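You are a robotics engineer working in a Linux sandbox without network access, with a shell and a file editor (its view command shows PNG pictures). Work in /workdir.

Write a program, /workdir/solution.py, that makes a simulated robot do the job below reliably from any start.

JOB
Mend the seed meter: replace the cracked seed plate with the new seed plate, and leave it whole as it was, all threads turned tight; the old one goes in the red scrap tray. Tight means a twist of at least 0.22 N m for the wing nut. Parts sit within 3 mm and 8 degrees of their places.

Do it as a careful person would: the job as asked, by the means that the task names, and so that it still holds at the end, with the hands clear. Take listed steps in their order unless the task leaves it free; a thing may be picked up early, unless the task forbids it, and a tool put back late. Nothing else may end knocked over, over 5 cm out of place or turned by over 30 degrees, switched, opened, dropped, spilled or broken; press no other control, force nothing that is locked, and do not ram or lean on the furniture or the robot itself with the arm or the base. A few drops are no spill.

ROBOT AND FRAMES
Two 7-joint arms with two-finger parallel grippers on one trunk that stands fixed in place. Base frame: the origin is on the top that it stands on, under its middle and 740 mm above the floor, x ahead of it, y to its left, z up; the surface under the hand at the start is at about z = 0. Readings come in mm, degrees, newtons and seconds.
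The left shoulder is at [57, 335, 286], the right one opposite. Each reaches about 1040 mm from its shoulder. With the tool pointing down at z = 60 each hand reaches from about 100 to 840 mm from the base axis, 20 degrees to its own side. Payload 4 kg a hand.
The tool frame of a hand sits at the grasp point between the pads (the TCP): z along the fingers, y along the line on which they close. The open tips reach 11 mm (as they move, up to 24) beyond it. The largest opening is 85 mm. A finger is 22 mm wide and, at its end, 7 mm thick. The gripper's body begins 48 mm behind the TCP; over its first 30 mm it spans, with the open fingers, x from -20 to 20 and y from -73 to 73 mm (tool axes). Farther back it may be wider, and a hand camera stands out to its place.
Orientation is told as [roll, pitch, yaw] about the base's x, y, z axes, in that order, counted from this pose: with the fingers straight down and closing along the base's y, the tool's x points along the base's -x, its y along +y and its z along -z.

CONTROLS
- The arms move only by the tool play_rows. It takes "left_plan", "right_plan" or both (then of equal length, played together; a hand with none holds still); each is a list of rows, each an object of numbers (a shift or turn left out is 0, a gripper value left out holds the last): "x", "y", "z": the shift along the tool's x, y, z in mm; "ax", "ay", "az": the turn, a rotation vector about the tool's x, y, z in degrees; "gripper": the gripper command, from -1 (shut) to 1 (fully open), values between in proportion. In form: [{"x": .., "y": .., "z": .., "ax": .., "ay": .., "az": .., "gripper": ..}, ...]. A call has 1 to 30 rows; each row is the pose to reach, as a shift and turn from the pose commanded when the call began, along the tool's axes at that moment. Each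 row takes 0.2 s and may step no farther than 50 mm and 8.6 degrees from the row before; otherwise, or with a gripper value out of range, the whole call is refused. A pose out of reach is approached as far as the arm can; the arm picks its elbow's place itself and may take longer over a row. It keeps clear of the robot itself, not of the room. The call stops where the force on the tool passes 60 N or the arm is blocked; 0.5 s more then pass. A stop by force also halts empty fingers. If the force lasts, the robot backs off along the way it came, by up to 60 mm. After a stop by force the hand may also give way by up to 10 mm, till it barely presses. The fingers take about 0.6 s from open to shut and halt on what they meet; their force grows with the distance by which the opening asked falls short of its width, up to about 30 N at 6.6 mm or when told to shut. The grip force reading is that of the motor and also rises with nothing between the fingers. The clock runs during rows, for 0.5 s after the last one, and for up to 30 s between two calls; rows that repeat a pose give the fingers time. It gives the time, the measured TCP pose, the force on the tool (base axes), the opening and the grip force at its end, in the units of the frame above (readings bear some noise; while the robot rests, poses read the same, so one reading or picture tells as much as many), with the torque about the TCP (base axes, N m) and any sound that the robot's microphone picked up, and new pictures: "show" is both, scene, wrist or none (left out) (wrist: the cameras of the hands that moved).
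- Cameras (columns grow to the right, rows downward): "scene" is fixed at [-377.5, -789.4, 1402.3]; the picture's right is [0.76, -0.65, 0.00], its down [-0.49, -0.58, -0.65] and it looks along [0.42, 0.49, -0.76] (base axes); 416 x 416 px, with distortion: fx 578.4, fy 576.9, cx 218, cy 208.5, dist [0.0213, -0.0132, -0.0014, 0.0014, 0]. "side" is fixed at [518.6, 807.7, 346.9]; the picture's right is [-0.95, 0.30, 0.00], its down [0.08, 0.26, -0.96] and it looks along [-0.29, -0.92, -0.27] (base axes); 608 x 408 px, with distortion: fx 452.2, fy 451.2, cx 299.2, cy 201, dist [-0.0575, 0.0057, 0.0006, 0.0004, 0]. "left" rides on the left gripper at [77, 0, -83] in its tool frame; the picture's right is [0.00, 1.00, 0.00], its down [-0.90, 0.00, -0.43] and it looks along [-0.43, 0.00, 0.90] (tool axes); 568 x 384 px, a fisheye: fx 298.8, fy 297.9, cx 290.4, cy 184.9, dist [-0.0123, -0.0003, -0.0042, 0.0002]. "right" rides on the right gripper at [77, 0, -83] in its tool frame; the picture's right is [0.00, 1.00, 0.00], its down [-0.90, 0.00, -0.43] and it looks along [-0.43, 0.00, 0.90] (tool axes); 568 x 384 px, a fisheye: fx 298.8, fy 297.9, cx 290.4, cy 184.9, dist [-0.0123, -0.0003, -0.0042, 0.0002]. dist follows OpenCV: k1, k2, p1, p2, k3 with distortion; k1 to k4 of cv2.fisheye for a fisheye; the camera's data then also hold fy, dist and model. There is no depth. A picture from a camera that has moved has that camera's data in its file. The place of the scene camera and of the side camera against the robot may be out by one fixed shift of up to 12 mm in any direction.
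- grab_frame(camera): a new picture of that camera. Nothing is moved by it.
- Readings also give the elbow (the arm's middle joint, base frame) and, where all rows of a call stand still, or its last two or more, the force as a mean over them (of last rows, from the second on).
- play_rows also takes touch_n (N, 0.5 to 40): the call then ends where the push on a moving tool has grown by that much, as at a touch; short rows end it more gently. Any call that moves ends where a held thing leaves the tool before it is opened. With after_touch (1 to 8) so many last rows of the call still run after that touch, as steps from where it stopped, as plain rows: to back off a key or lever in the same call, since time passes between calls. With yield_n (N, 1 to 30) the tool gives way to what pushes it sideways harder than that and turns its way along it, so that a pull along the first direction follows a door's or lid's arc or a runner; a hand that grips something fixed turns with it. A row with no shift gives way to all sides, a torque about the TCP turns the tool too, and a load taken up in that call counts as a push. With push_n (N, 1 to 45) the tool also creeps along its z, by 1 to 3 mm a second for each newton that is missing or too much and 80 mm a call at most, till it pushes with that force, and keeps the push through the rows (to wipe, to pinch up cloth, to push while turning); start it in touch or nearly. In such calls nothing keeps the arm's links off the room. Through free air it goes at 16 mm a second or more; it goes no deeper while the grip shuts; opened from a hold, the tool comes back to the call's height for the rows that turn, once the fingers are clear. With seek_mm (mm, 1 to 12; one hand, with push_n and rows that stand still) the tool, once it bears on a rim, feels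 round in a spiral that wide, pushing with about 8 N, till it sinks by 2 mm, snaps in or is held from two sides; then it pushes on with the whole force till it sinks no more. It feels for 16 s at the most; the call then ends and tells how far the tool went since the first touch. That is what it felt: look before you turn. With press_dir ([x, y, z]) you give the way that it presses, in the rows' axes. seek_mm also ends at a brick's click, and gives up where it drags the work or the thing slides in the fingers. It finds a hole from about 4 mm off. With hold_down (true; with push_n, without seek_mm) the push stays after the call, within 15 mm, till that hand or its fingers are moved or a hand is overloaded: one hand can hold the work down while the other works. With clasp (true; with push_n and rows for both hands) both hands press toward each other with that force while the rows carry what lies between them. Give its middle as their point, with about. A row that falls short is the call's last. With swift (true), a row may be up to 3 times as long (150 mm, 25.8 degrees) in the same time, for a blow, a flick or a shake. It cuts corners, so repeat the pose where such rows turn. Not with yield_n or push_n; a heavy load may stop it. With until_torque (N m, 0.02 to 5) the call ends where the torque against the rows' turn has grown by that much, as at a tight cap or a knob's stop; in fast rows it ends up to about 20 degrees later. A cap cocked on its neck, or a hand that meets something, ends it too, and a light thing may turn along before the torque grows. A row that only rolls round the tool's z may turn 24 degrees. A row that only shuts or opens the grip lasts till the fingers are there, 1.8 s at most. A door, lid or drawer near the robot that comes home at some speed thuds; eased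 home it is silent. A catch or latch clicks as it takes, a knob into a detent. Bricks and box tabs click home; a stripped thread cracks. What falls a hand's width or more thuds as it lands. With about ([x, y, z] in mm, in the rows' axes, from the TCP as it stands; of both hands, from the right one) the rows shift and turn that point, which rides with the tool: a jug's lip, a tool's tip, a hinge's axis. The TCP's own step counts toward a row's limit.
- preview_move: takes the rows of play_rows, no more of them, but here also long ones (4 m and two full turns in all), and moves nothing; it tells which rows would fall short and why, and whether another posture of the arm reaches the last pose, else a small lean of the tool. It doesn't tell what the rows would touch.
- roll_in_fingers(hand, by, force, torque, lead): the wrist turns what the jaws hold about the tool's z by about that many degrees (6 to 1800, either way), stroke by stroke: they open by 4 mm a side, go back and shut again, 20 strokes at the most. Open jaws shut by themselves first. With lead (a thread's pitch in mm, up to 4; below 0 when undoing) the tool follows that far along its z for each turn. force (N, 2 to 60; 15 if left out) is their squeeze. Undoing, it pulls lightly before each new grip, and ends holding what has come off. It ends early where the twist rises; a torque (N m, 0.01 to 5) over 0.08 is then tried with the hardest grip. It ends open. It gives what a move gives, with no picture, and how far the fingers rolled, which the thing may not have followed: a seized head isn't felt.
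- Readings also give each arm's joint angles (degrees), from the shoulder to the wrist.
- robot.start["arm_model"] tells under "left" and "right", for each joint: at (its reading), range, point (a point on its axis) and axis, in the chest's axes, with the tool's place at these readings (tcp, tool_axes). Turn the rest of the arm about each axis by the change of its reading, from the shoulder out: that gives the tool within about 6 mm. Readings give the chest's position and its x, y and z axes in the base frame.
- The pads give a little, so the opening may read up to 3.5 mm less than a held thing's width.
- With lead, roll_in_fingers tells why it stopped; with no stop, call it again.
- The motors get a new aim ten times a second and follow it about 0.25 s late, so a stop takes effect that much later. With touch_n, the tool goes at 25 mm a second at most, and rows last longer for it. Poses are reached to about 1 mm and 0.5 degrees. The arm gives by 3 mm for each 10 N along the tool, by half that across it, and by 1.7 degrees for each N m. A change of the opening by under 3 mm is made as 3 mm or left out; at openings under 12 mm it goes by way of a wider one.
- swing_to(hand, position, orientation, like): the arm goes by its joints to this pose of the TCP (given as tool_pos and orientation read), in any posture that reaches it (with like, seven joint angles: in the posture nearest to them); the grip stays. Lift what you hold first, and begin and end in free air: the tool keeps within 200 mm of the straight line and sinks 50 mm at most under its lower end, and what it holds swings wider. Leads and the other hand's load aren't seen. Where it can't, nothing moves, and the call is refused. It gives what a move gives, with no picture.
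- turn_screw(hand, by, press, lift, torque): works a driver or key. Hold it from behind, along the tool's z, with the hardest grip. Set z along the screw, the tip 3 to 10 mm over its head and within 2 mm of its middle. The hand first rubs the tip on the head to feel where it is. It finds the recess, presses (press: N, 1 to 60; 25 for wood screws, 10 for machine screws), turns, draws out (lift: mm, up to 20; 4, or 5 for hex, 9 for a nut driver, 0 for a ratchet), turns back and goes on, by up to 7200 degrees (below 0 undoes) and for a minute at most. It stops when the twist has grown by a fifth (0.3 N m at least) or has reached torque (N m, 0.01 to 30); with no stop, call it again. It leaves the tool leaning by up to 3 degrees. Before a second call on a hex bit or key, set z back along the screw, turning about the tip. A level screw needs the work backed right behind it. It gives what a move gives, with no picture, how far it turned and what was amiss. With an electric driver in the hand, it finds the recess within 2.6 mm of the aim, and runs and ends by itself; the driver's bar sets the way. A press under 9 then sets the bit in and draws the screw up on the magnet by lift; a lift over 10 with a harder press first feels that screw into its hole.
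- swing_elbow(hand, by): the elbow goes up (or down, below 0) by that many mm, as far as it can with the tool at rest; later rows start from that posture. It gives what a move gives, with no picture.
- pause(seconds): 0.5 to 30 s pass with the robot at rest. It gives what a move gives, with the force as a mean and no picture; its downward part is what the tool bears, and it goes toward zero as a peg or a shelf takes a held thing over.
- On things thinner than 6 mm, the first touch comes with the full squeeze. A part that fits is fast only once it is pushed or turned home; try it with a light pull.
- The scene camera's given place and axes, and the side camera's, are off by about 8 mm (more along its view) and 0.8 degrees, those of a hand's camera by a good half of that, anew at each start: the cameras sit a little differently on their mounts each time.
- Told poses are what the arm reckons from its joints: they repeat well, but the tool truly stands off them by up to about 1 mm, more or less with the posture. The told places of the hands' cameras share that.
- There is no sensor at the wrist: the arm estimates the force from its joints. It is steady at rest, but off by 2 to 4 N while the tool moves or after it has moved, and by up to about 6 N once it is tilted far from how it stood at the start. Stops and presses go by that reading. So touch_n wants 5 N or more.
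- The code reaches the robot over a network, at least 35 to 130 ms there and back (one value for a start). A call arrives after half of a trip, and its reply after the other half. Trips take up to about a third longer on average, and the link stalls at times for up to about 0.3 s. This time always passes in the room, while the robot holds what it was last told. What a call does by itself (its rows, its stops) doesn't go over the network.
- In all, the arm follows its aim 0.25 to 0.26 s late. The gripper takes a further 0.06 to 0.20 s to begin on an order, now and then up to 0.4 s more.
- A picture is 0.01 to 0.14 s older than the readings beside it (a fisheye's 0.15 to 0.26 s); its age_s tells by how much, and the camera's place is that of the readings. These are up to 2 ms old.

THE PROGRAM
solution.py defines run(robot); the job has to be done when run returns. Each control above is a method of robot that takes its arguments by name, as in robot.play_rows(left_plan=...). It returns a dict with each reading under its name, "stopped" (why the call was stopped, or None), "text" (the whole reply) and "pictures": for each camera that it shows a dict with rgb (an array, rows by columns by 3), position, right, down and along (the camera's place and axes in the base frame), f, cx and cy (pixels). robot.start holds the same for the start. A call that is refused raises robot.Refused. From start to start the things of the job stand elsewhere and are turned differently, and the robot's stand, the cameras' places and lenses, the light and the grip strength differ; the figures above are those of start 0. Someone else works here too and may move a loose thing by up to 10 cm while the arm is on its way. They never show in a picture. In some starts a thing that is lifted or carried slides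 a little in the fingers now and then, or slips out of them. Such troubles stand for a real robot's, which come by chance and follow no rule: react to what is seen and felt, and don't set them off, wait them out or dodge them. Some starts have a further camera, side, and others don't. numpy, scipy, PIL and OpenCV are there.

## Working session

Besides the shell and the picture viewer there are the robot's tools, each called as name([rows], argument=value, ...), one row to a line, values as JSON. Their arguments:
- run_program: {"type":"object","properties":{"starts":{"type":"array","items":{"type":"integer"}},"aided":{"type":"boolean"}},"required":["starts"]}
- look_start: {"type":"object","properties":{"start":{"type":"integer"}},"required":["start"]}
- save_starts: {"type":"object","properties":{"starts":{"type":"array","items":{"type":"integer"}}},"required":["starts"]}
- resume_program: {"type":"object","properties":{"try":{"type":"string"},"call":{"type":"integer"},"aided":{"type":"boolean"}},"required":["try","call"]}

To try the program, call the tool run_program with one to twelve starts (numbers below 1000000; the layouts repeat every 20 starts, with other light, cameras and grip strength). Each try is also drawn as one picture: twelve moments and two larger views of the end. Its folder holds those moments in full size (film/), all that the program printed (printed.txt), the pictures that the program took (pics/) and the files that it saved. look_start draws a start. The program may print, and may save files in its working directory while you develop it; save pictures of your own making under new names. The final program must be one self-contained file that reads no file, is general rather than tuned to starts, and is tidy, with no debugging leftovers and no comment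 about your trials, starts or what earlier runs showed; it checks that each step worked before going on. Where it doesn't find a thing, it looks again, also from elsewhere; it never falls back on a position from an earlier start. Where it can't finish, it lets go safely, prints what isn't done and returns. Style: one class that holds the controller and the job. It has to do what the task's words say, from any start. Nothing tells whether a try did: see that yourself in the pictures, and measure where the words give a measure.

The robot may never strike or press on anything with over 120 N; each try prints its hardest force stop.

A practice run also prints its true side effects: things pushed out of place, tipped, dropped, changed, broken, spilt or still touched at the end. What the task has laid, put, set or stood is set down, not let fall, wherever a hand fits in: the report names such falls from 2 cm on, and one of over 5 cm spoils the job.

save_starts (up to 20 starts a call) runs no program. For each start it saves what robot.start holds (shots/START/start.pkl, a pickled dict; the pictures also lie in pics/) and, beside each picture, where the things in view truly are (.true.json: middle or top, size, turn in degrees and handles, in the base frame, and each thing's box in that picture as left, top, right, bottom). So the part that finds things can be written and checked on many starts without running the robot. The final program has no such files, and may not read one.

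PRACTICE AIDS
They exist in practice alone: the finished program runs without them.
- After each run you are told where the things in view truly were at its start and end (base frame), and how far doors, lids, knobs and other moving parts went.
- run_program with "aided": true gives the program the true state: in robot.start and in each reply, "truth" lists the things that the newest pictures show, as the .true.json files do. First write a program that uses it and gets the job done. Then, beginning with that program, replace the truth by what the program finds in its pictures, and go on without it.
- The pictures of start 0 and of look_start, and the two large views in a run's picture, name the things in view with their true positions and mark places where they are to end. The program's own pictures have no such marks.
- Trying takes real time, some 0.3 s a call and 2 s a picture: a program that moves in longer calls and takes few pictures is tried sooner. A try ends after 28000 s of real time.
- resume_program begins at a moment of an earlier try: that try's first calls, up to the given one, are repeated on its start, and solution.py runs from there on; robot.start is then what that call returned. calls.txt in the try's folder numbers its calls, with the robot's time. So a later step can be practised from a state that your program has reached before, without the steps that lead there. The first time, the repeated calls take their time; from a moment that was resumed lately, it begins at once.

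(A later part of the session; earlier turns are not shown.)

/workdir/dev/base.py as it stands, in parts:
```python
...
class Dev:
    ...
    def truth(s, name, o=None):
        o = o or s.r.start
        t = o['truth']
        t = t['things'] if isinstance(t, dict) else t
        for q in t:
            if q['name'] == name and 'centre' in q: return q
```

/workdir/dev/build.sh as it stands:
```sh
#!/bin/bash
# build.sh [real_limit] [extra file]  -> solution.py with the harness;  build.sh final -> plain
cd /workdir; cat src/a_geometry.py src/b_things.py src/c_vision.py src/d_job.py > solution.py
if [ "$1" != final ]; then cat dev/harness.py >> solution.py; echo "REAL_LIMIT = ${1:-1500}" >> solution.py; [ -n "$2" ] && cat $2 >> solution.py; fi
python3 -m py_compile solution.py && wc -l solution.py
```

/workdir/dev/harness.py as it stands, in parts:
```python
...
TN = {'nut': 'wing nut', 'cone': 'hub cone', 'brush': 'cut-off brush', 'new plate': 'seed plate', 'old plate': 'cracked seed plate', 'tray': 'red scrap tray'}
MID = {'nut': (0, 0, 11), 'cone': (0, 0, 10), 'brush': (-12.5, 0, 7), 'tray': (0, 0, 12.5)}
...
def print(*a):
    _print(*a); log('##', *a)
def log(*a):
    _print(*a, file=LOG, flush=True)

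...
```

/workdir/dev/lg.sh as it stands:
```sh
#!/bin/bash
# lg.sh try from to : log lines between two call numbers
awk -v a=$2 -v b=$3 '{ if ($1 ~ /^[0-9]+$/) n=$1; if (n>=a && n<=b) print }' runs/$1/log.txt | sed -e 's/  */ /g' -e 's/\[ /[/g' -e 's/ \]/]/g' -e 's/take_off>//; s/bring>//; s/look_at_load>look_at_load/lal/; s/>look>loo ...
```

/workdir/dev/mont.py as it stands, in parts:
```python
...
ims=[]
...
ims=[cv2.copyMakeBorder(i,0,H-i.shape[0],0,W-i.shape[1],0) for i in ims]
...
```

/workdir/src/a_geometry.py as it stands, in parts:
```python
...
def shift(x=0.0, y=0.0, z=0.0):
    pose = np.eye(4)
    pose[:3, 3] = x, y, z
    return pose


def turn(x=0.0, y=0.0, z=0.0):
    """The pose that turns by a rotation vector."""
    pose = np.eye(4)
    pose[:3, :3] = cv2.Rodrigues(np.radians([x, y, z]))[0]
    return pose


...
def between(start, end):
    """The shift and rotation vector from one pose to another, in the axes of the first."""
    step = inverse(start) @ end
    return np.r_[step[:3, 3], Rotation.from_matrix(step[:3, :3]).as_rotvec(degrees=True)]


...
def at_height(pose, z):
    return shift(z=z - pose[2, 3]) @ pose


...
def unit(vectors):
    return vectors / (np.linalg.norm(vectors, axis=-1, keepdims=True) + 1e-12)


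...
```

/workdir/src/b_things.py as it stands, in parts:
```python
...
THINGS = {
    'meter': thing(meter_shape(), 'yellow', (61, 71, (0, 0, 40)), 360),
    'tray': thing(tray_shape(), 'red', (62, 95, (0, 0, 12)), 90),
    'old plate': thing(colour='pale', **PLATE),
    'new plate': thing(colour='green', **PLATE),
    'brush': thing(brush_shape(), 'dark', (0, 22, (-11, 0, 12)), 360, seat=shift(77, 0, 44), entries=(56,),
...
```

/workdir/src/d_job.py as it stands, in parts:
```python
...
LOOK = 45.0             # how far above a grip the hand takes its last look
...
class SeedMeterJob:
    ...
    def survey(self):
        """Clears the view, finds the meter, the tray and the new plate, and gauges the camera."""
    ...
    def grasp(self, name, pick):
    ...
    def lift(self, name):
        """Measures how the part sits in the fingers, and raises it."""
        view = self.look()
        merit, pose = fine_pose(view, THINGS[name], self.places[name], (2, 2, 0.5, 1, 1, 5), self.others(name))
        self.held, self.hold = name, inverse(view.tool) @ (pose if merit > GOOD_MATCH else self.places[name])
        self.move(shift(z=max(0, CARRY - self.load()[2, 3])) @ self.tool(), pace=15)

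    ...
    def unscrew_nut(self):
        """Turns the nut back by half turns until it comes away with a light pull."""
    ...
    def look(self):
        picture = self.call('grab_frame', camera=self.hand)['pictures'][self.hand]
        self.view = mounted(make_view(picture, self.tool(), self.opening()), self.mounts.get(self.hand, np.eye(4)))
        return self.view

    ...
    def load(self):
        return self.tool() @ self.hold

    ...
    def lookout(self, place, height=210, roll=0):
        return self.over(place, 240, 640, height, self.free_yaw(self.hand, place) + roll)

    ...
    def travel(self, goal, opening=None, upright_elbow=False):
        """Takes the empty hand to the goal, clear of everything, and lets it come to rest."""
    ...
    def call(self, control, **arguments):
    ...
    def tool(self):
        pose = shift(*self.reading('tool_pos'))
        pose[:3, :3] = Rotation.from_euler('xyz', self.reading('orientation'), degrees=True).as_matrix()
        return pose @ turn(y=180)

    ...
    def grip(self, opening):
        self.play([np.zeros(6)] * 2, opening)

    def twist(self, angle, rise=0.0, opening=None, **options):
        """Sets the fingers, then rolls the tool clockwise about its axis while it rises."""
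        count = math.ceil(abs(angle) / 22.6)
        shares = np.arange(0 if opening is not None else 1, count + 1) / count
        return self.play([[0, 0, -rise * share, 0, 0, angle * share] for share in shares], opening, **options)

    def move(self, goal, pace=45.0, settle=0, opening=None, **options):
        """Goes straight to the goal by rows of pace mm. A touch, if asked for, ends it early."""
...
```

```bash
cd /workdir && dev/lg.sh 011_start4 208 240; echo; dev/lg.sh 011_start18 190 212
```

```text
208 395.5 approach>travel>rise>move l [240.8 -50.1 170.5] [-0.1 -0.1 -0.1] w 72.0 F [-1.8 -0.6 -0.5] Tz 0.03 J [59 24 -7 103 4 53 112] 
209 397.1 approach>travel>move l [71.8 -132.5 169.6] [0.3 -0.2 7.3] w 54.1 F [-1. -0.1 0.7] Tz -0.04 J [84 29 -7 95 4 56 80] 
210 398.6 approach>travel>move l [73.1 -132.6 73.9] [-0.3 -0.1 7.2] w 54.1 F [-2.5 -2. -0.2] Tz 0.13 J [85 38 -5 102 5 41 80] 
211 LOOK approach
 note nut 0.89 [71.9 -132.3 0.6] yaw -150.5 tilt 0.2 ('err', ([-0.1, 0.7, 0.6]), 30.0, 0)
212 399.5 fit>grasp>move l [71.4 -132.4 58.2] [0.4 -0.1 7.2] w 54.1 F [-3.3 -1.3 0.2] Tz -0.01 J [85 40 -5 101 5 40 80] 
213 401.5 fit>grasp>move l [72.5 -132.5 29.4] [0. -0.1 6.9] w 54.1 F [-0.8 -2.5 -0.1] Tz 0.15 J [85 43 -5 103 6 35 79] 
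214 403.2 fit>grasp>grip l [72.4 -132.5 29.3] [0. -0.1 6.9] w 16.9 F [-0.8 -2.6 -0.2] Tz 0.15 J [85 43 -5 103 6 35 79] 
215 LOOK lift
216 fit>lift>move EXC the nut slipped out of the fingers time_s: 404.7 | left_tool_pos: [71.7, -132.1, 90.9] | left_orientation: [0.0, -0.1, 6.9] | left_force: [-1.0, -2.2, -1.2] | left_wrist_torque: [0.38, -0.16, 0.08] | left_gripper_width: 0.0 | le
## put on the wing nut: the nut slipped out of the fingers
217 406.3 free_hand>grip l [71.8 -132.3 90.6] [0. -0.1 6.9] w 53.6 F [-0.9 -2.3 -1.3] Tz -0.02 J [85 36 -5 100 5 44 81] MOVED nut [72.0, -133.0, 11.0]->[78.0, -165.0, 8.0] yaw 21.0 tilt 129
218 407.6 free_hand>move l [71.8 -131.9 170.8] [-0.1 -0.1 7.] w 53.6 F [-0.4 -1.3 0.] Tz 0.08 J [84 29 -7 95 4 56 81] 
219 412.5 find>travel>swing l [71. -132.1 210.3] [0.2 0.1 91.4] w 53.6 F [-0.3 -2.6 0.8] Tz -0.07 J [88 26 0 92 0 62 0] 
220 413.7 find>travel>move l [70.9 -132.1 210.1] [-0.1 -0.3 91.4] w 85.3 F [-0.1 -2.9 1.2] Tz 0.04 J [88 26 0 91 0 63 0] 
221 LOOK find
 note nut 0.00 [71.1 -132. 62.2] yaw -150.1 tilt 0.1 ('err', ([-6.9, 33. , 65.2]), 21.0, 129)
 note nut 0.62 [321.7 -71. -0.] yaw 49.6 tilt 0.0 ('err', ([243.7, 94. , 3.]), 21.0, 129)
 plan nut left pick [321.7 -71. 28.] 72 lean 0 goal [240.4 -49.6 78.4] 83 cost 2
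222 416.7 approach>travel>move l [323.1 -70.9 170.1] [-0.1 0.2 71.9] w 54.3 F [-1.5 -0.7 -0.5] Tz 0.08 J [54 31 -4 92 2 57 50] 
223 418.3 approach>travel>move l [321.6 -71.4 78.9] [0.4 -0.1 72.4] w 55.6 F [-2. 1.2 12.4] Tz -0.06 J [54 39 -4 97 3 44 48] 
224 LOOK approach
 note nut 0.27 [322. -71.4 -0.] yaw 49.7 tilt 0.0 ('err', ([244. , 93.5, 3.]), 21.0, 129)
 note nut 0.42 [154.3 10.1 -0.] yaw 79.5 tilt 0.0 ('err', ([76.3, 175.1, 3.]), 21.0, 129)
225 420.2 find>travel>rise>move l [320. -70.9 164.7] [-0.1 0.1 72.4] w 54.3 F [-2.9 -1.7 -0.6] Tz 0.07 J [55 31 -4 93 2 56 49] 
226 422.5 approach>find>travel>move l [322.2 -70.8 210.1] [0.1 0. 123.] w 85.3 F [-2.9 1.2 0.1] Tz -0.04 J [62 28 8 88 -4 64 4] 
227 LOOK approach>find
 note nut 0.71 [317.7 -59.8 -0.] yaw 56.5 tilt 0.0 ('err', ([239.7, 105.2, 3.]), 21.0, 129)
 plan nut left pick [317.7 -59.8 28.] 79 lean 0 goal [240.4 -49.6 78.4] 83 cost 2
228 424.9 approach>travel>move l [317.8 -60.3 169.8] [-0.1 -0.4 79.] w 54.3 F [-2. 1.5 -0.8] Tz 0.04 J [56 29 -1 94 1 57 44] 
229 426.4 approach>travel>move l [317.2 -59.9 78.] [0.7 -0.1 78.8] w 55.9 F [-4.3 3.5 12.9] Tz -0.05 J [55 38 -2 100 1 43 44] 
230 LOOK approach
 note nut 0.00 [317.7 -59.8 -0.] yaw 56.5 tilt 0.0 ('err', ([239.7, 105.2, 3.]), 21.0, 129)
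 note nut 0.40 [169. -84.7 -0.] yaw 129.7 tilt 0.0 ('err', ([91. , 80.3, 3.]), 21.0, 129)
231 428.0 find>travel>rise>move l [316.9 -59. 164.9] [0. 0.2 78.9] w 54.3 F [-0.6 0. -0.7] Tz -0.05 J [55 29 -2 95 1 55 44] 
232 430.2 approach>find>travel>move l [317.6 -59.8 210.] [0.1 0. 123.7] w 85.3 F [-1.6 -1.1 -1.7] Tz -0.01 J [62 26 9 91 -4 63 4] 
233 LOOK approach>find
 note nut 0.77 [318.2 -59.9 -0.] yaw 57.4 tilt 0.0 ('err', ([240.2, 105.1, 3.]), 21.0, 129)
234 432.2 fit>grasp>move l [319.5 -60.1 57.1] [-0.1 -0.1 79.8] w 84.8 F [0. -2.6 -0.9] Tz -0.01 J [55 40 -2 101 3 40 42] MOVED cone [241.0, -50.0, 68.0]->[239.0, -50.0, 68.0] yaw -84.0 tilt 0
235 433.5 fit>grasp>move l [319.6 -60.1 52.3] [0.2 -0.1 79.7] w 84.8 F [0.5 -2. 0.2] Tz 0.01 J [54 40 -3 101 3 39 42] stopped in row 3 (left hand): the force on the tool changed by as much as was asked; the c 
## put on the wing nut: the fingers met something on the way to the nut
236 434.5 free_hand>grip l [319.4 -60.3 52.7] [0. 0. 79.8] w 84.5 F [2.3 -3. 0.1] Tz 0.02 J [54 40 -3 101 3 39 41] 
237 436.2 free_hand>move l [317.5 -59.7 169.5] [0. -0.1 79.8] w 85.3 F [-3.2 -2.6 -0.4] Tz 0.03 J [54 29 -4 94 3 56 42] 
238 438.4 find>travel>move l [318.3 -60.2 210.] [0.2 0.2 123.5] w 85.3 F [-0.8 -1.5 0.] Tz -0.02 J [61 26 7 91 -4 63 4] 
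239 LOOK find
 note nut 0.72 [318.2 -59.9 -0.] yaw 57.1 tilt 0.0 ('err', ([240.2, 105.1, 3.]), 21.0, 129)
 plan nut left pick [315.4 -61.8 29.3] 35 lean 8 goal [240.4 -49.6 78.4] 38 cost 15
240 443.5 approach>travel>swing l [315.6 -61.8 170.3] [-0.2 -8. 34.6] w 85.3 F [-0.1 -2.2 1.7] Tz 0.07 J [65 30 4 94 7 57 80] 

190 LOOK fit
 note brush 0.79 [265.9 48.8 44.7] yaw -0.0 tilt 0.4 ('err', ([-0.7, -1.2, 0.7]), -90.0, 2)
== fit the cone 385.7 call 190
 plan cone right pick [227.6 -96.1 23.1] -1 lean 0 goal [190. 49.5 58.] 0 cost 0
191 387.0 approach>travel>rise>move r [268.1 49.2 170.] [0.6 7.2 0.8] w 71.6 F [0.8 0.3 1.1] Tz -0.04 J [58 27 2 98 -9 58 129] 
192 388.5 approach>travel>move r [227.8 -96.6 170.5] [0.1 0. -1.1] w 71.6 F [0.3 1.6 0.6] Tz -0.04 J [57 9 3 126 -1 45 126] 
193 390.1 approach>travel>move r [226.8 -96.1 68.] [-0.1 0.1 -1.] w 71.6 F [1. 0.7 0.5] Tz 0.02 J [57 24 3 134 -4 22 128] 
194 LOOK approach
 note cone 0.81 [227.7 -96.4 0.] yaw 29.0 tilt 0.0 ('err', ([-0.3, -0.4, 0.]), -60.0, 0)
195 391.0 fit>grasp>move r [227.8 -95.8 52.4] [-0.1 0.1 -1.] w 71.6 F [1.4 0.9 -0.6] Tz 0.02 J [56 27 2 135 -4 18 129] 
196 393.0 fit>grasp>move r [227.6 -97.5 23.6] [-0.1 0.1 -1.] w 71.6 F [0.3 1.6 1.] Tz 0.21 J [55 32 1 136 -3 12 128] 
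197 394.8 fit>grasp>grip r [228. -97.2 23.9] [0.2 -0.1 -1.] w 51.9 F [0.9 0.3 2.8] Tz 0.1 J [55 32 1 136 -3 11 129] 
198 LOOK lift
199 fit>lift>move EXC the cone slipped out of the fingers time_s: 396.4 | left_tool_pos: [87.1, 628.5, 389.5] | left_orientation: [-0.2, -0.1, -5.3] | left_force: [2.2, -0.3, -0.6] | left_wrist_torque: [0.13, 0.33, 0.1] | left_gripper_width: 60.0 | l
## fit the cone: the cone slipped out of the fingers
200 398.0 free_hand>grip r [227.8 -96.7 92.2] [-0.2 -0.4 -0.9] w 54.8 F [1.5 0.2 -0.9] Tz 0.01 J [59 20 5 133 -3 27 128] 
201 399.4 free_hand>move r [227.7 -97. 170.7] [-0.1 -0.5 -0.9] w 54.5 F [1.7 0.2 -0.8] Tz -0.03 J [59 8 5 126 0 45 125] 
202 406.4 find>travel>swing r [227.3 -95.9 209.9] [-0.2 0.1 -125.5] w 54.8 F [0.6 -0.1 0.] Tz -0.11 J [55 4 1 122 0 54 1] 
203 407.6 find>travel>move r [227.2 -95.8 209.9] [0.3 0. -125.5] w 85.3 F [0.3 0. -0.1] Tz -0.14 J [56 5 1 122 0 54 0] 
204 LOOK find
 note cone 0.14 [234.4 -90. 68.4] yaw 29.1 tilt 0.4 ('err', ([7.3, 6. , 68.4]), -60.0, 0)
 note cone 0.83 [226.6 -96.3 -0.] yaw 0.0 tilt 0.0 ('err', ([-0.4, -0.3, -0.]), -60.0, 0)
 plan cone right pick [226.6 -96.3 23.] -120 lean 0 goal [190. 49.5 58.] -150 cost 4
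205 409.7 approach>travel>move r [225.8 -97.1 68.1] [0. -0.4 -120.2] w 72.5 F [0.2 1. 1.7] Tz 0.03 J [54 24 -1 134 1 22 5] 
206 LOOK approach
 note cone 0.81 [227. -96.9 -0.] yaw 0.1 tilt 0.2 ('err', ([0., -1., -0.]), -60.0, 0)
207 410.7 fit>grasp>move r [227.2 -97.1 52.9] [-0.1 0.5 -119.7] w 72.5 F [0.4 1.9 0.5] Tz -0.05 J [53 27 -1 136 1 17 5] 
208 412.7 fit>grasp>move r [227. -96.9 23.3] [-0.2 0.4 -119.8] w 72.5 F [-0.1 1.2 0.4] Tz -0.09 J [53 32 -1 137 1 10 5] 
209 414.1 fit>grasp>grip r [227. -97. 23.5] [-0.1 0.4 -119.9] w 51.9 F [0.1 1.4 0.5] Tz -0.14 J [53 32 -1 137 1 10 5] 
210 LOOK lift
211 fit>lift>move EXC the cone slipped out of the fingers time_s: 416.4 | left_tool_pos: [87.0, 628.5, 389.5] | left_orientation: [-0.2, -0.1, -5.3] | left_force: [2.3, -0.4, -0.5] | left_wrist_torque: [0.13, 0.33, 0.09] | left_gripper_width: 60.0 | 
## fit the cone: the cone slipped out of the fingers
212 417.9 free_hand>grip r [227.5 -96.9 124.7] [-0.1 0.5 -119.8] w 53.9 F [1.7 1.1 -1.2] Tz -0.13 J [52 15 -2 131 1 34 6] MOVED cone [228.0, -96.0, 10.0]->[224.0, -96.0, 10.0] yaw -60.0 tilt 0
```

```bash
cd /workdir && cat dev/lib.py dev/mont.py dev/crop.py; cat > dev/show.py <<'E'
# show.py out cols scale try:call ...   raw pictures from harness pickles
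import sys, pickle, numpy as np, cv2
out, cols, sc = sys.argv[1], int(sys.argv[2]), float(sys.argv[3]); ims=[]
for a in sys.argv[4:]:
    t,c = a.split(':'); p = pickle.load(open(f'runs/{t}/p{int(c):03d}.pkl','rb'))
    im = cv2.resize(p['pic']['rgb'][:,:,::-1].copy(), None, fx=sc, fy=sc, interpolation=cv2.INTER_CUBIC); cv2.putText(im,a,(5,15),0,0.5,(255,255,255),1); ims.append(im)
while len(ims)%cols: ims.append(ims[0]*0)
cv2.imwrite(out, np.vstack([np.hstack(ims[i:i+cols]) for i in range(0,len(ims),cols)]))
E
python3 dev/show.py v/a.png 2 1.4 011_start18:61 011_start18:67 011_start4:221 011_start4:227
```

```text
import pickle,glob,sys,time
def source(*names): return ''.join(open(f'/workdir/src/{n}.py').read() for n in names)
exec(source('a_geometry','b_things','c_vision'),globals())
_s=pickle.load(open('/workdir/shots/0/start.pkl','rb'))
def _tool(st,h):
    T=shift(*st[h+'_tool_pos']); T[:3,:3]=Rotation.from_euler('xyz',st[h+'_orientation'],degrees=True).as_matrix()@np.diag([-1,1,-1.]); return T
CAM=inverse(_tool(_s,'left'))@make_view(_s['pictures']['left'],np.eye(4),85).told
def lview(f,mount=np.eye(4),width=None):
    d=pickle.load(open(f,'rb')); st=d['state']; pic=d['pic']
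    if 'tool' in d: T=d['tool']; width=d['width']; mount=d['mount']
    elif 'left_tool_pos' in st:
        h=min(('left','right'),key=lambda h: np.linalg.norm(np.array(st[h+'_tool_pos'])-pic['position'])); T=_tool(st,h); width=st[h+'_gripper_width']
    else: T=None; width=width or 85
    v=mounted(make_view(pic,T,width),mount); v.raw=pic['rgb']; v.name=f; v.width=width
    if T is None: v.tool=v.told@inverse(CAM)
    v.truth={t['name']:t for t in (d.get('truth') or []) if 'centre' in t}; v.data=d
    return v
def overlay(view,shape,pose,others=(),size=400,pad=10,gamma=.7):
    e,b=seen_edges(view,shape,pose,others); uv=project(view,carried(pose,e[:,:3])); al=project(view,carried(pose,shape.points))
    lo=np.clip(al.min(0)-pad,0,[540,360]).astype(int); hi=np.maximum(np.minimum(al.max(0)+pad,[568,384]).astype(int),lo+20)
    sc=size/max(hi-lo); im=np.ascontiguousarray(view.raw[lo[1]:hi[1],lo[0]:hi[0],::-1]); im=(255*(im/255.)**gamma).astype(np.uint8)
    im=cv2.resize(im,None,fx=sc,fy=sc,interpolation=cv2.INTER_CUBIC)
    for p,k in zip(uv,b): cv2.circle(im,tuple(np.round(((p-lo+.5)*sc-.5)*16).astype(int).tolist()),18,(255,0,255) if k else (255,255,0),-1,cv2.LINE_AA,4)
    cv2.putText(im,getattr(view,'name','')[-26:],(2,12),0,.4,(0,255,255),1)
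    return im
def tile(ims,cols,out):
    H=max(i.shape[0] for i in ims);W=max(i.shape[1] for i in ims)
    ims=[cv2.copyMakeBorder(i,0,H-i.shape[0],0,W-i.shape[1],0) for i in ims]
    while len(ims)%cols: ims.append(np.zeros_like(ims[0]))
    cv2.imwrite(out,np.vstack([np.hstack(ims[i:i+cols]) for i in range(0,len(ims),cols)]))
np.set_printoptions(precision=2,suppress=True,linewidth=200)
import sys,pickle,cv2,numpy as np
# usage: mont.py out cols scale files...
out,cols,sc=sys.argv[1],int(sys.argv[2]),float(sys.argv[3])
ims=[]
for f in sys.argv[4:]:
    if f.endswith('.pkl'): im=pickle.load(open(f,'rb'))['pic']['rgb'][:,:,::-1]
    else: im=cv2.imread(f)
    im=cv2.resize(np.ascontiguousarray(im),None,fx=sc,fy=sc,interpolation=cv2.INTER_CUBIC if sc>1 else cv2.INTER_AREA)
    cv2.putText(im,'/'.join(f.split('/')[-3:])[-34:],(4,14),0,0.45,(0,255,255),1)
    ims.append(im)
H=max(i.shape[0] for i in ims);W=max(i.shape[1] for i in ims)
ims=[cv2.copyMakeBorder(i,0,H-i.shape[0],0,W-i.shape[1],0) for i in ims]
while len(ims)%cols: ims.append(np.zeros_like(ims[0]))
cv2.imwrite(out,np.vstack([np.hstack(ims[i:i+cols]) for i in range(0,len(ims),cols)]))
import sys; sys.path.insert(0,'dev')
from geo import *
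# crop.py out cols scale half file:u,v ...
out,cols,sc,half=sys.argv[1],int(sys.argv[2]),float(sys.argv[3]),int(sys.argv[4]); ims=[]
for a in sys.argv[5:]:
    f,uv=a.split(':'); u,v=map(int,uv.split(',')); im=load(f)['rgb']
    im=cv2.copyMakeBorder(im,half,half,half,half,0)[v:v+2*half,u:u+2*half,::-1]
    im=(255*(im/255.)**.7).astype(np.uint8)
    im=cv2.resize(im,None,fx=sc,fy=sc,interpolation=cv2.INTER_CUBIC); cv2.putText(im,f[-22:],(4,14),0,.45,(0,255,255),1); ims.append(im)
tile(ims,cols,out)
```

View /workdir/v/a.png

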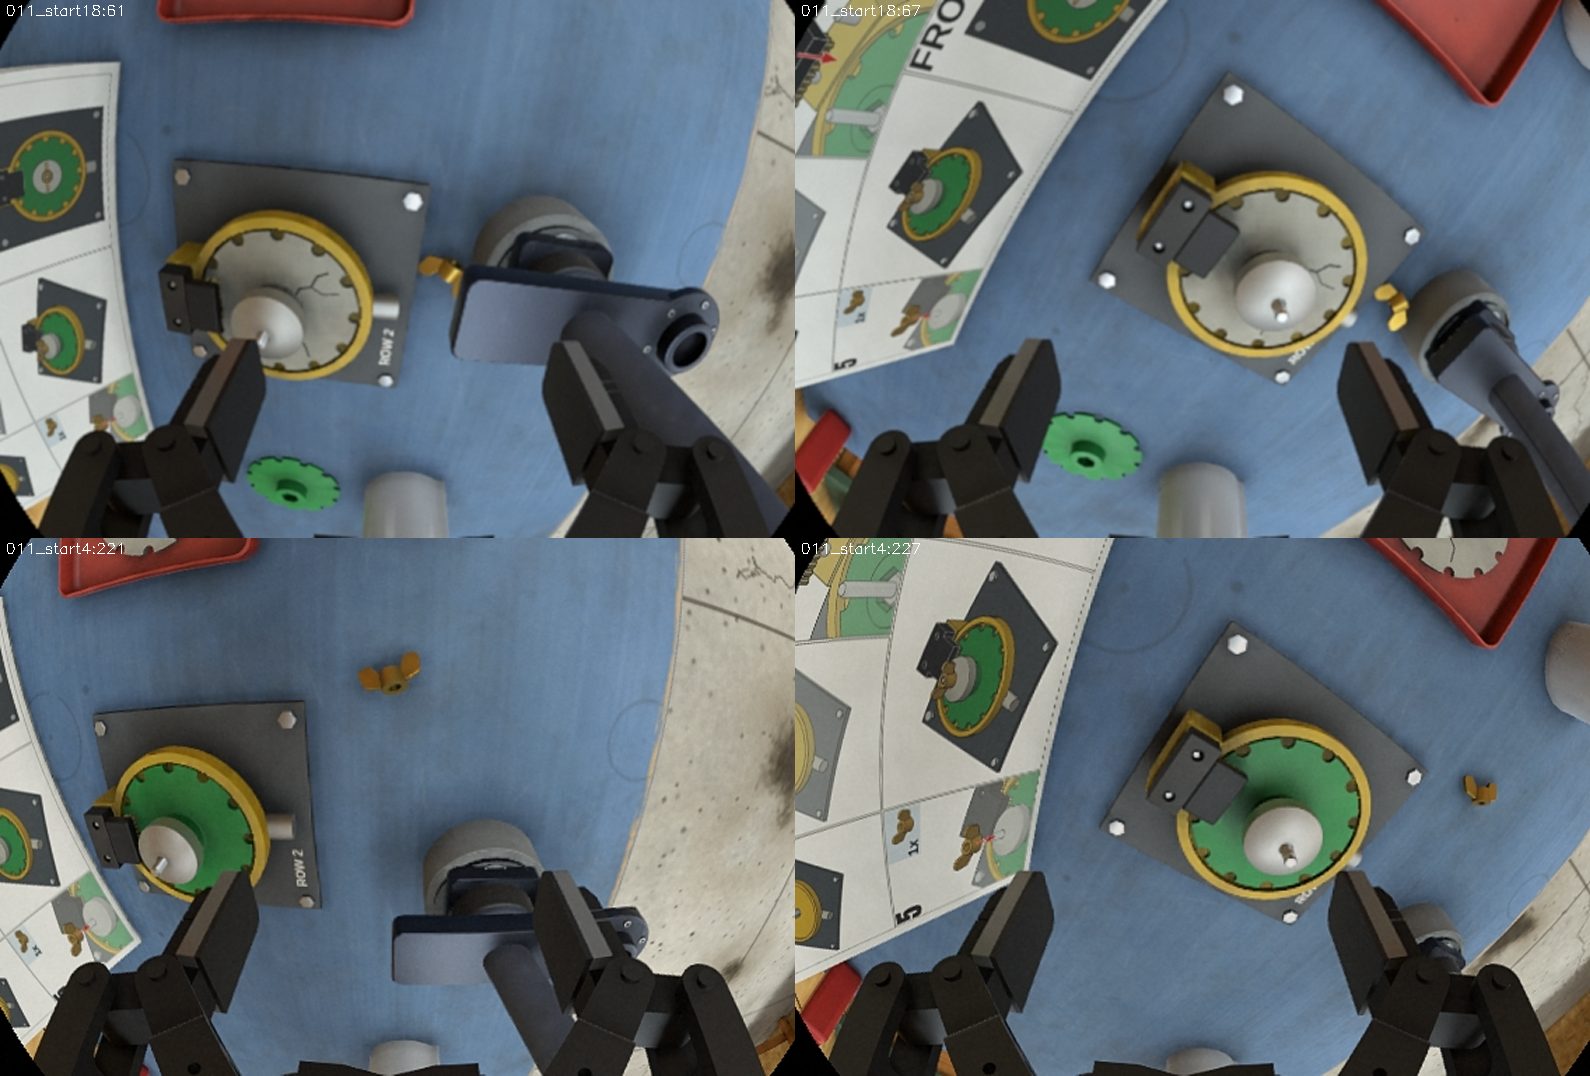

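```bash
cd /workdir && python3 - <<'E'
import pickle, numpy as np
s=pickle.load(open('shots/0/start.pkl','rb'))
np.set_printoptions(precision=1,suppress=True,linewidth=200)
m=s['arm_model']['left']
for k,v in m.items(): print(k, np.array(v).tolist())
print(s['arm_model']['right']['range'], np.round(s['arm_model']['right']['axis'],1).tolist())
E
cat > dev/drops.py <<'E'

class Drops(Dev):
    def true_pose(self, name):
        t = self.truth[TN[name]]; yaw = t['yaw'] + {'brush': 90, 'nut': 0, 'cone': 0}.get(name, -90)
        return shift(*t['centre']) @ turn(z=yaw) @ shift(*-np.array(MID.get(name, (0, 0, 11.))))
    def run(self):
        rng = np.random.default_rng(int(self.state['left_tool_pos'][0] * 10))
        self.survey()
        r = self.robot.preview_move(left_plan=[dict(x=0, z=50, ay=60), dict(z=900), dict(x=300, az=170)]); log('PREVIEW', {k: v for k, v in r.items() if k not in ('pictures', 'truth')})
        r = self.robot.preview_move(left_plan=[dict(x=0, z=50, ay=20), dict(z=20)]); log('PREVIEW', {k: v for k, v in r.items() if k not in ('pictures', 'truth')})
        for name in ('nut', 'cone', 'brush', 'old plate', 'new plate'):
            for k in range(3):
                try:
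                    if name == 'nut' and k == 0: self.unscrew_nut()
                    else:
                        plan = self.plan(name, [(self.places[name], 0)])
                        if plan.hand != self.hand: break
                        self.travel(shift(z=LOOK) @ plan.pick, THINGS[name].room); self.look(); self.grasp(name, plan.pick); self.lift(name)
                    here = self.load(); m = self.places['meter'][:3, 3]
                    d = here[:3, 3] - m; d[2] = 0
                    way = unit(d) if np.linalg.norm(d) > 90 else turn(z=rng.choice([-1, 1]) * rng.uniform(50, 120))[:3, 0]
                    far = rng.uniform(0, 130) if np.linalg.norm(d) < 90 else rng.uniform(-np.linalg.norm(d), 10)
                    tilt = turn(*rng.normal(0, 6, 2), 0)
                    end = shift(*(here[:3, 3] + far * way + [0, 0, 8])) @ tilt @ shift(*-here[:3, 3]) @ self.tool()
                    self.held = None
                    step = between(self.tool(), end); n = max(3, math.ceil(abs(far) / 20))
                    rows = [dict(zip(('x', 'y', 'z', 'ax', 'ay', 'az'), map(float, step * min(i, n + 1) / n))) for i in range(1, n + 4)]
                    rows[n - 1]['gripper'] = 0.8
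                    self.call('play_rows', left_plan=rows)
                    self.lost.add(name); self.places[name] = end @ self.hold
                    self.move(at_height(self.tool(), 210), opening=85)
                    self.travel(self.lookout(self.places[name], 210, 0), 85, upright_elbow=True)
                    calls = []
                    for a in (0, -110, 220):
                        if a: self.twist(a); self.move(self.tool(), settle=1)
                        self.look(); calls.append(self.count)
                    self.twist(-110)
                    t = self.truth[TN[name]]
                    log('DROP', name, calls, 'from', (self.places[name][:3, 3] - m).round(), 'to', (t['centre'] - m).round(), 'yaw', t['yaw'], 'tilt', t['tilt'])
                    if t['tilt'] > 4 or (name == 'nut' and t['centre'][2] > 70 and False): break
                    self.places[name] = self.true_pose(name); self.lost.discard(name)
                except RuntimeError as e:
                    log('TROUBLE', name, e); self.held = None
                    self.grip(80); self.move(at_height(self.tool(), 210)); break

def run(robot):
    job = Drops(robot)
    try: job.run()
    except SystemError: print('GUARD')
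    except Exception: print(traceback.format_exc()[-900:])
E
dev/build.sh 1200 dev/drops.py
```

```text
at [-32.84, 16.12, -48.29, 86.63, 12.23, 82.64, 164.12]
range [[-175.0, 175.0], [-126.0, 126.0], [-175.0, 175.0], [2.0, 145.0], [-175.0, 175.0], [-117.0, 117.0], [-175.0, 175.0]]
point [[60.0, 330.0, -128.3], [57.1, 334.5, 0.0], [102.7, 371.6, 202.1], [150.3, 397.2, 405.6], [347.6, 334.6, 380.2], [448.6, 305.7, 366.6], [448.7, 306.0, 199.2]]
axis [[0.0, 0.0, -1.0], [-0.5423, 0.8402, 0.0], [0.2333, 0.1506, 0.9607], [0.2418, 0.9479, -0.2073], [0.954, -0.2713, -0.128], [0.2739, 0.9618, 0.0028], [0.0009, 0.0027, -1.0]]
slides [False, False, False, False, False, False, False]
tcp [448.8, 306.4, 57.1]
tool_axes [[-1.0, 0.0003, -0.0009], [0.0003, 1.0, 0.0027], [0.0009, 0.0027, -1.0]]
[[-175.0, 175.0], [-126.0, 126.0], [-175.0, 175.0], [2.0, 145.0], [-175.0, 175.0], [-117.0, 117.0], [-175.0, 175.0]] [[0.0, 0.0, 1.0], [-0.3, 0.9, 0.0], [-0.4, -0.1, -0.9], [-0.6, 0.8, 0.1], [-0.8, -0.6, 0.2], [-0.6, 0.8, -0.0], [-0.0, 0.0, 1.0]]
1335 solution.py
```

run_program(starts=[0,1,2,3,6,7,8,9,10,11,14,16], aided=true)

```text
start 0: the program ran to its end; ended at 258 s after 133 calls; force stops 0; side effects: none; picture: runs/012_start0/film.png
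truly, at the start (base frame, mm): seed plate middle [243.0, 304.0, 11.0], turned 145.0 degrees; cut-off brush middle [355.0, 50.0, 51.0], turned -90.0 degrees; hub cone middle [290.0, 50.0, 68.0], turned -90.0 degrees; wing nut middle [290.0, 50.0, 89.0], turned -90.0 degrees; cracked seed plate middle [290.0, 50.0, 47.0], turned -90.0 degrees; red scrap tray top [310.0, -240.0, 4.0], turned -90.0 degrees; leaflet middle [601.0, -11.0, 133.0], turned -91.0 degrees; red scrap tray middle [310.0, -240.0, 13.0], turned -90.0 degrees
truly, at the end (base frame, mm): seed plate middle [243.0, 304.0, 11.0], turned 145.0 degrees; cut-off brush middle [369.0, -106.0, 9.0], turned 23.0 degrees; hub cone middle [316.0, 100.0, 52.0], turned -48.0 degrees; wing nut middle [155.0, -9.0, 9.0], turned -94.0 degrees; cracked seed plate middle [290.0, 50.0, 47.0], turned -90.0 degrees; red scrap tray top [310.0, -240.0, 4.0], turned -90.0 degrees; leaflet middle [601.0, -11.0, 133.0], turned -91.0 degrees; red scrap tray middle [310.0, -240.0, 13.0], turned -90.0 degrees

start 1: the program ran to its end; ended at 310 s after 155 calls; force stops 0; side effects: meter worn was dropped, not set down; picture: runs/012_start1/film.png
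truly, at the start (base frame, mm): seed plate middle [240.0, 218.0, 11.0], turned -43.0 degrees; cut-off brush middle [354.0, 0.0, 51.0], turned -90.0 degrees; hub cone middle [290.0, 0.0, 68.0], turned -90.0 degrees; wing nut middle [290.0, 0.0, 89.0], turned -90.0 degrees; cracked seed plate middle [290.0, 0.0, 47.0], turned -90.0 degrees; red scrap tray top [310.0, -290.0, 4.0], turned -90.0 degrees; leaflet middle [562.0, -122.0, 133.0], turned -90.0 degrees; red scrap tray middle [310.0, -290.0, 13.0], turned -90.0 degrees; oil bottle middle [665.0, -500.0, 109.0], turned -84.0 degrees
truly, at the end (base frame, mm): seed plate middle [230.0, 228.0, 11.0], turned -44.0 degrees; cut-off brush middle [353.0, -143.0, 9.0], turned -132.0 degrees; hub cone middle [371.0, 115.0, 11.0], turned 1.0 degrees; wing nut middle [327.0, 125.0, 9.0], turned 66.0 degrees; cracked seed plate middle [284.0, 127.0, 32.0], turned -90.0 degrees; red scrap tray top [310.0, -290.0, 4.0], turned -90.0 degrees

start 2: the program ran to its end; ended at 357 s after 187 calls; force stops 0; side effects: none; picture: runs/012_start2/film.png
truly, at the start (base frame, mm): seed plate middle [242.0, 229.0, 11.0], turned 110.0 degrees; cut-off brush middle [354.0, 0.0, 51.0], turned -90.0 degrees; hub cone middle [290.0, 0.0, 68.0], turned -90.0 degrees; wing nut middle [290.0, 0.0, 89.0], turned -90.0 degrees; cracked seed plate middle [290.0, 0.0, 47.0], turned -90.0 degrees; red scrap tray top [310.0, -290.0, 4.0], turned -90.0 degrees; leaflet middle [592.0, -61.0, 133.0], turned -84.0 degrees; red scrap tray middle [310.0, -290.0, 13.0], turned -90.0 degrees
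truly, at the end (base frame, mm): seed plate middle [257.0, 121.0, 32.0], turned 116.0 degrees; cut-off brush middle [412.0, 84.0, 24.0], turned 84.0 degrees; hub cone middle [284.0, -117.0, 14.0], turned -20.0 degrees; wing nut middle [300.0, 189.0, 9.0], turned 173.0 degrees; cracked seed plate middle [290.0, 0.0, 47.0], turned -92.0 degrees; red scrap tray top [310.0, -290.0, 4.0], turned -90.0 degrees; leaflet middle [592.0, -61.0, 133.0], turned -84.0 degrees; red scrap tray middle [310.0, -290.0, 13.0], turned -90.0 degrees

start 3: the program ran to its end; ended at 303 s after 162 calls; force stops 0; side effects: meter worn was dropped, not set down; picture: runs/012_start3/film.png
truly, at the start (base frame, mm): seed plate middle [129.0, 171.0, 11.0], turned -16.0 degrees; cut-off brush middle [354.0, -50.0, 51.0], turned -90.0 degrees; hub cone middle [290.0, -50.0, 68.0], turned -90.0 degrees; wing nut middle [290.0, -50.0, 89.0], turned -90.0 degrees; cracked seed plate middle [290.0, -50.0, 47.0], turned -90.0 degrees; red scrap tray top [310.0, -340.0, 4.0], turned -90.0 degrees; red scrap tray middle [310.0, -340.0, 13.0], turned -90.0 degrees; leaflet middle [572.0, -138.0, 133.0], turned -78.0 degrees
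truly, at the end (base frame, mm): seed plate middle [129.0, 171.0, 11.0], turned -16.0 degrees; cut-off brush middle [407.0, 104.0, 9.0], turned -102.0 degrees; hub cone middle [226.0, 127.0, 10.0], turned -75.0 degrees; wing nut middle [267.0, 135.0, 9.0], turned 16.0 degrees; cracked seed plate middle [305.0, 85.0, 16.0], turned -104.0 degrees; red scrap tray top [310.0, -340.0, 4.0], turned -90.0 degrees; leaflet middle [572.0, -138.0, 133.0], turned -78.0 degrees; red scrap tray middle [310.0, -340.0, 13.0], turned -90.0 degrees

start 6: the program ran to its end; ended at 284 s after 138 calls; force stops 0; side effects: none; picture: runs/012_start6/film.png
truly, at the start (base frame, mm): seed plate middle [164.0, 170.0, 11.0], turned -117.0 degrees; cut-off brush middle [354.0, -50.0, 51.0], turned -90.0 degrees; hub cone middle [290.0, -50.0, 68.0], turned -90.0 degrees; wing nut middle [290.0, -50.0, 89.0], turned -90.0 degrees; cracked seed plate middle [290.0, -50.0, 47.0], turned -90.0 degrees; red scrap tray top [310.0, -340.0, 4.0], turned -90.0 degrees; leaflet middle [534.0, 69.0, 133.0], turned -89.0 degrees; red scrap tray middle [310.0, -340.0, 13.0], turned -90.0 degrees
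truly, at the end (base frame, mm): seed plate middle [164.0, 170.0, 11.0], turned -117.0 degrees; cut-off brush middle [332.0, -48.0, 60.0], turned -84.0 degrees; hub cone middle [278.0, -90.0, 59.0], turned -92.0 degrees; wing nut middle [314.0, -89.0, 52.0], turned -84.0 degrees; cracked seed plate middle [290.0, -50.0, 47.0], turned -90.0 degrees; red scrap tray top [310.0, -340.0, 4.0], turned -90.0 degrees; leaflet middle [534.0, 69.0, 133.0], turned -89.0 degrees; red scrap tray middle [310.0, -340.0, 13.0], turned -90.0 degrees

start 7: the program ran to its end; ended at 336 s after 177 calls; force stops 0; side effects: meter worn was dropped, not set down; picture: runs/012_start7/film.png
truly, at the start (base frame, mm): seed plate middle [275.0, 247.0, 11.0], turned 3.0 degrees; cut-off brush middle [355.0, 50.0, 51.0], turned -90.0 degrees; hub cone middle [290.0, 50.0, 68.0], turned -90.0 degrees; wing nut middle [290.0, 50.0, 89.0], turned -90.0 degrees; cracked seed plate middle [290.0, 50.0, 47.0], turned -90.0 degrees; red scrap tray top [310.0, -240.0, 4.0], turned -90.0 degrees; leaflet middle [555.0, 83.0, 133.0], turned -77.0 degrees; red scrap tray middle [310.0, -240.0, 13.0], turned -90.0 degrees
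truly, at the end (base frame, mm): seed plate middle [275.0, 192.0, 26.0], turned 25.0 degrees; cut-off brush middle [312.0, -69.0, 12.0], turned 87.0 degrees; hub cone middle [308.0, 165.0, 15.0], turned 171.0 degrees; wing nut middle [202.0, 185.0, 9.0], turned -77.0 degrees; cracked seed plate middle [137.0, 80.0, 15.0], turned -73.0 degrees; red scrap tray top [310.0, -240.0, 4.0], turned -90.0 degrees; leaflet middle [555.0, 83.0, 133.0], turned -77.0 degrees; red scrap tray middle [310.0, -240.0, 13.0], turned -90.0 degrees

start 8: the program ran to its end; ended at 348 s after 183 calls; force stops 0; side effects: none; picture: runs/012_start8/film.png
truly, at the start (base frame, mm): seed plate middle [217.0, 417.0, 11.0], turned -12.0 degrees; cut-off brush middle [354.0, 100.0, 51.0], turned -90.0 degrees; hub cone middle [290.0, 100.0, 68.0], turned -90.0 degrees; wing nut middle [290.0, 100.0, 89.0], turned -90.0 degrees; cracked seed plate middle [290.0, 100.0, 47.0], turned -90.0 degrees; red scrap tray top [310.0, -190.0, 4.0], turned -90.0 degrees; leaflet middle [579.0, 122.0, 133.0], turned -84.0 degrees; red scrap tray middle [310.0, -190.0, 13.0], turned -90.0 degrees
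truly, at the end (base frame, mm): seed plate middle [247.0, 230.0, 21.0], turned 2.0 degrees; cut-off brush middle [384.0, -44.0, 9.0], turned 150.0 degrees; hub cone middle [326.0, 213.0, 12.0], turned -169.0 degrees; wing nut middle [155.0, 266.0, 9.0], turned -22.0 degrees; cracked seed plate middle [289.0, 104.0, 64.0], turned -108.0 degrees; red scrap tray top [310.0, -190.0, 4.0], turned -90.0 degrees; leaflet middle [579.0, 122.0, 133.0], turned -84.0 degrees; red scrap tray middle [310.0, -190.0, 13.0], turned -90.0 degrees

start 9: the program ran to its end; ended at 338 s after 183 calls; force stops 0; side effects: meter worn was dropped, not set down; picture: runs/012_start9/film.png
truly, at the start (base frame, mm): seed plate middle [301.0, 266.0, 11.0], turned -122.0 degrees; cut-off brush middle [304.0, 0.0, 51.0], turned -90.0 degrees; hub cone middle [240.0, 0.0, 68.0], turned -90.0 degrees; wing nut middle [240.0, 0.0, 89.0], turned -90.0 degrees; cracked seed plate middle [240.0, 0.0, 47.0], turned -90.0 degrees; red scrap tray top [260.0, -290.0, 4.0], turned -90.0 degrees; leaflet middle [548.0, -62.0, 133.0], turned -84.0 degrees; red scrap tray middle [260.0, -290.0, 13.0], turned -90.0 degrees; oil bottle middle [615.0, -500.0, 109.0], turned -84.0 degrees
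truly, at the end (base frame, mm): seed plate middle [273.0, 76.0, 48.0], turned -110.0 degrees; cut-off brush middle [346.0, 135.0, 8.0], turned -117.0 degrees; hub cone middle [262.0, -127.0, 14.0], turned -90.0 degrees; wing nut middle [233.0, -104.0, 9.0], turned -57.0 degrees; cracked seed plate middle [257.0, 145.0, 15.0], turned -94.0 degrees; red scrap tray top [260.0, -290.0, 4.0], turned -90.0 degrees; leaflet middle [548.0, -62.0, 133.0], turned -84.0 degrees; red scrap tray middle [260.0, -290.0, 13.0], turned -90.0 degrees

start 10: the program ran to its end; ended at 273 s after 136 calls; force stops 0; side effects: none; picture: runs/012_start10/film.png
truly, at the start (base frame, mm): seed plate middle [217.0, 289.0, 11.0], turned 101.0 degrees; cut-off brush middle [355.0, 50.0, 51.0], turned -90.0 degrees; hub cone middle [290.0, 50.0, 68.0], turned -90.0 degrees; wing nut middle [290.0, 50.0, 89.0], turned -90.0 degrees; cracked seed plate middle [290.0, 50.0, 47.0], turned -90.0 degrees; red scrap tray top [310.0, -240.0, 4.0], turned -90.0 degrees; leaflet middle [552.0, 163.0, 133.0], turned -72.0 degrees; red scrap tray middle [310.0, -240.0, 13.0], turned -90.0 degrees; oil bottle middle [665.0, -450.0, 109.0], turned -84.0 degrees
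truly, at the end (base frame, mm): seed plate middle [217.0, 289.0, 11.0], turned 101.0 degrees; cut-off brush middle [338.0, -77.0, 29.0], turned 85.0 degrees; hub cone middle [319.0, -73.0, 10.0], turned 72.0 degrees; wing nut middle [249.0, -56.0, 9.0], turned -82.0 degrees; cracked seed plate middle [297.0, -45.0, 52.0], turned -94.0 degrees; red scrap tray top [310.0, -240.0, 4.0], turned -90.0 degrees; red scrap tray middle [310.0, -240.0, 13.0], turned -90.0 degrees; leaflet middle [552.0, 163.0, 133.0], turned -72.0 degrees

start 11: the program ran to its end; ended at 297 s after 158 calls; force stops 0; side effects: none; picture: runs/012_start11/film.png
truly, at the start (base frame, mm): seed plate middle [244.0, 153.0, 11.0], turned -173.0 degrees; cut-off brush middle [254.0, -50.0, 51.0], turned -90.0 degrees; hub cone middle [190.0, -50.0, 68.0], turned -90.0 degrees; wing nut middle [190.0, -50.0, 89.0], turned -90.0 degrees; cracked seed plate middle [190.0, -50.0, 47.0], turned -90.0 degrees; red scrap tray top [210.0, -340.0, 4.0], turned -90.0 degrees; leaflet middle [472.0, -166.0, 133.0], turned -101.0 degrees; red scrap tray middle [210.0, -340.0, 13.0], turned -90.0 degrees; oil bottle middle [565.0, -550.0, 109.0], turned -84.0 degrees
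truly, at the end (base frame, mm): seed plate middle [326.0, 173.0, 11.0], turned -178.0 degrees; cut-off brush middle [221.0, 64.0, 23.0], turned 105.0 degrees; hub cone middle [191.0, -1.0, 51.0], turned 66.0 degrees; wing nut middle [244.0, -117.0, 19.0], turned 44.0 degrees; cracked seed plate middle [190.0, -51.0, 47.0], turned -90.0 degrees; red scrap tray top [210.0, -340.0, 4.0], turned -90.0 degrees; leaflet middle [472.0, -166.0, 133.0], turned -101.0 degrees

start 14: the program ran to its end; ended at 388 s after 206 calls; force stops 0; side effects: meter worn was dropped, not set down; picture: runs/012_start14/film.png
truly, at the start (base frame, mm): seed plate middle [217.0, 170.0, 11.0], turned -45.0 degrees; cut-off brush middle [354.0, 0.0, 51.0], turned -90.0 degrees; hub cone middle [290.0, 0.0, 68.0], turned -90.0 degrees; wing nut middle [290.0, 0.0, 89.0], turned -90.0 degrees; cracked seed plate middle [290.0, 0.0, 47.0], turned -90.0 degrees; red scrap tray top [310.0, -290.0, 4.0], turned -90.0 degrees; leaflet middle [570.0, 109.0, 133.0], turned -96.0 degrees; red scrap tray middle [310.0, -290.0, 13.0], turned -90.0 degrees
truly, at the end (base frame, mm): seed plate middle [240.0, 113.0, 32.0], turned -43.0 degrees; cut-off brush middle [414.0, 1.0, 12.0], turned 66.0 degrees; hub cone middle [308.0, -163.0, 26.0], turned 14.0 degrees; wing nut middle [221.0, -102.0, 9.0], turned 145.0 degrees; cracked seed plate middle [357.0, 123.0, 19.0], turned -108.0 degrees; red scrap tray top [310.0, -290.0, 4.0], turned -90.0 degrees; leaflet middle [570.0, 109.0, 133.0], turned -96.0 degrees; red scrap tray middle [310.0, -290.0, 13.0], turned -90.0 degrees

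start 16: the program ran to its end; ended at 313 s after 163 calls; force stops 0; side effects: none; picture: runs/012_start16/film.png
truly, at the start (base frame, mm): seed plate middle [278.0, 342.0, 11.0], turned -65.0 degrees; cut-off brush middle [355.0, 100.0, 51.0], turned -90.0 degrees; hub cone middle [290.0, 100.0, 68.0], turned -90.0 degrees; wing nut middle [290.0, 100.0, 89.0], turned -90.0 degrees; cracked seed plate middle [290.0, 100.0, 47.0], turned -90.0 degrees; red scrap tray top [310.0, -190.0, 4.0], turned -90.0 degrees; leaflet middle [550.0, 102.0, 133.0], turned -89.0 degrees; red scrap tray middle [310.0, -190.0, 13.0], turned -90.0 degrees
truly, at the end (base frame, mm): seed plate middle [307.0, 213.0, 34.0], turned -74.0 degrees; cut-off brush middle [426.0, 134.0, 8.0], turned 158.0 degrees; hub cone middle [306.0, 61.0, 59.0], turned -71.0 degrees; wing nut middle [262.0, 126.0, 52.0], turned 33.0 degrees; cracked seed plate middle [289.0, 100.0, 47.0], turned -90.0 degrees; red scrap tray top [310.0, -190.0, 4.0], turned -90.0 degrees; leaflet middle [550.0, 102.0, 133.0], turned -89.0 degrees; red scrap tray middle [310.0, -190.0, 13.0], turned -90.0 degrees
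```

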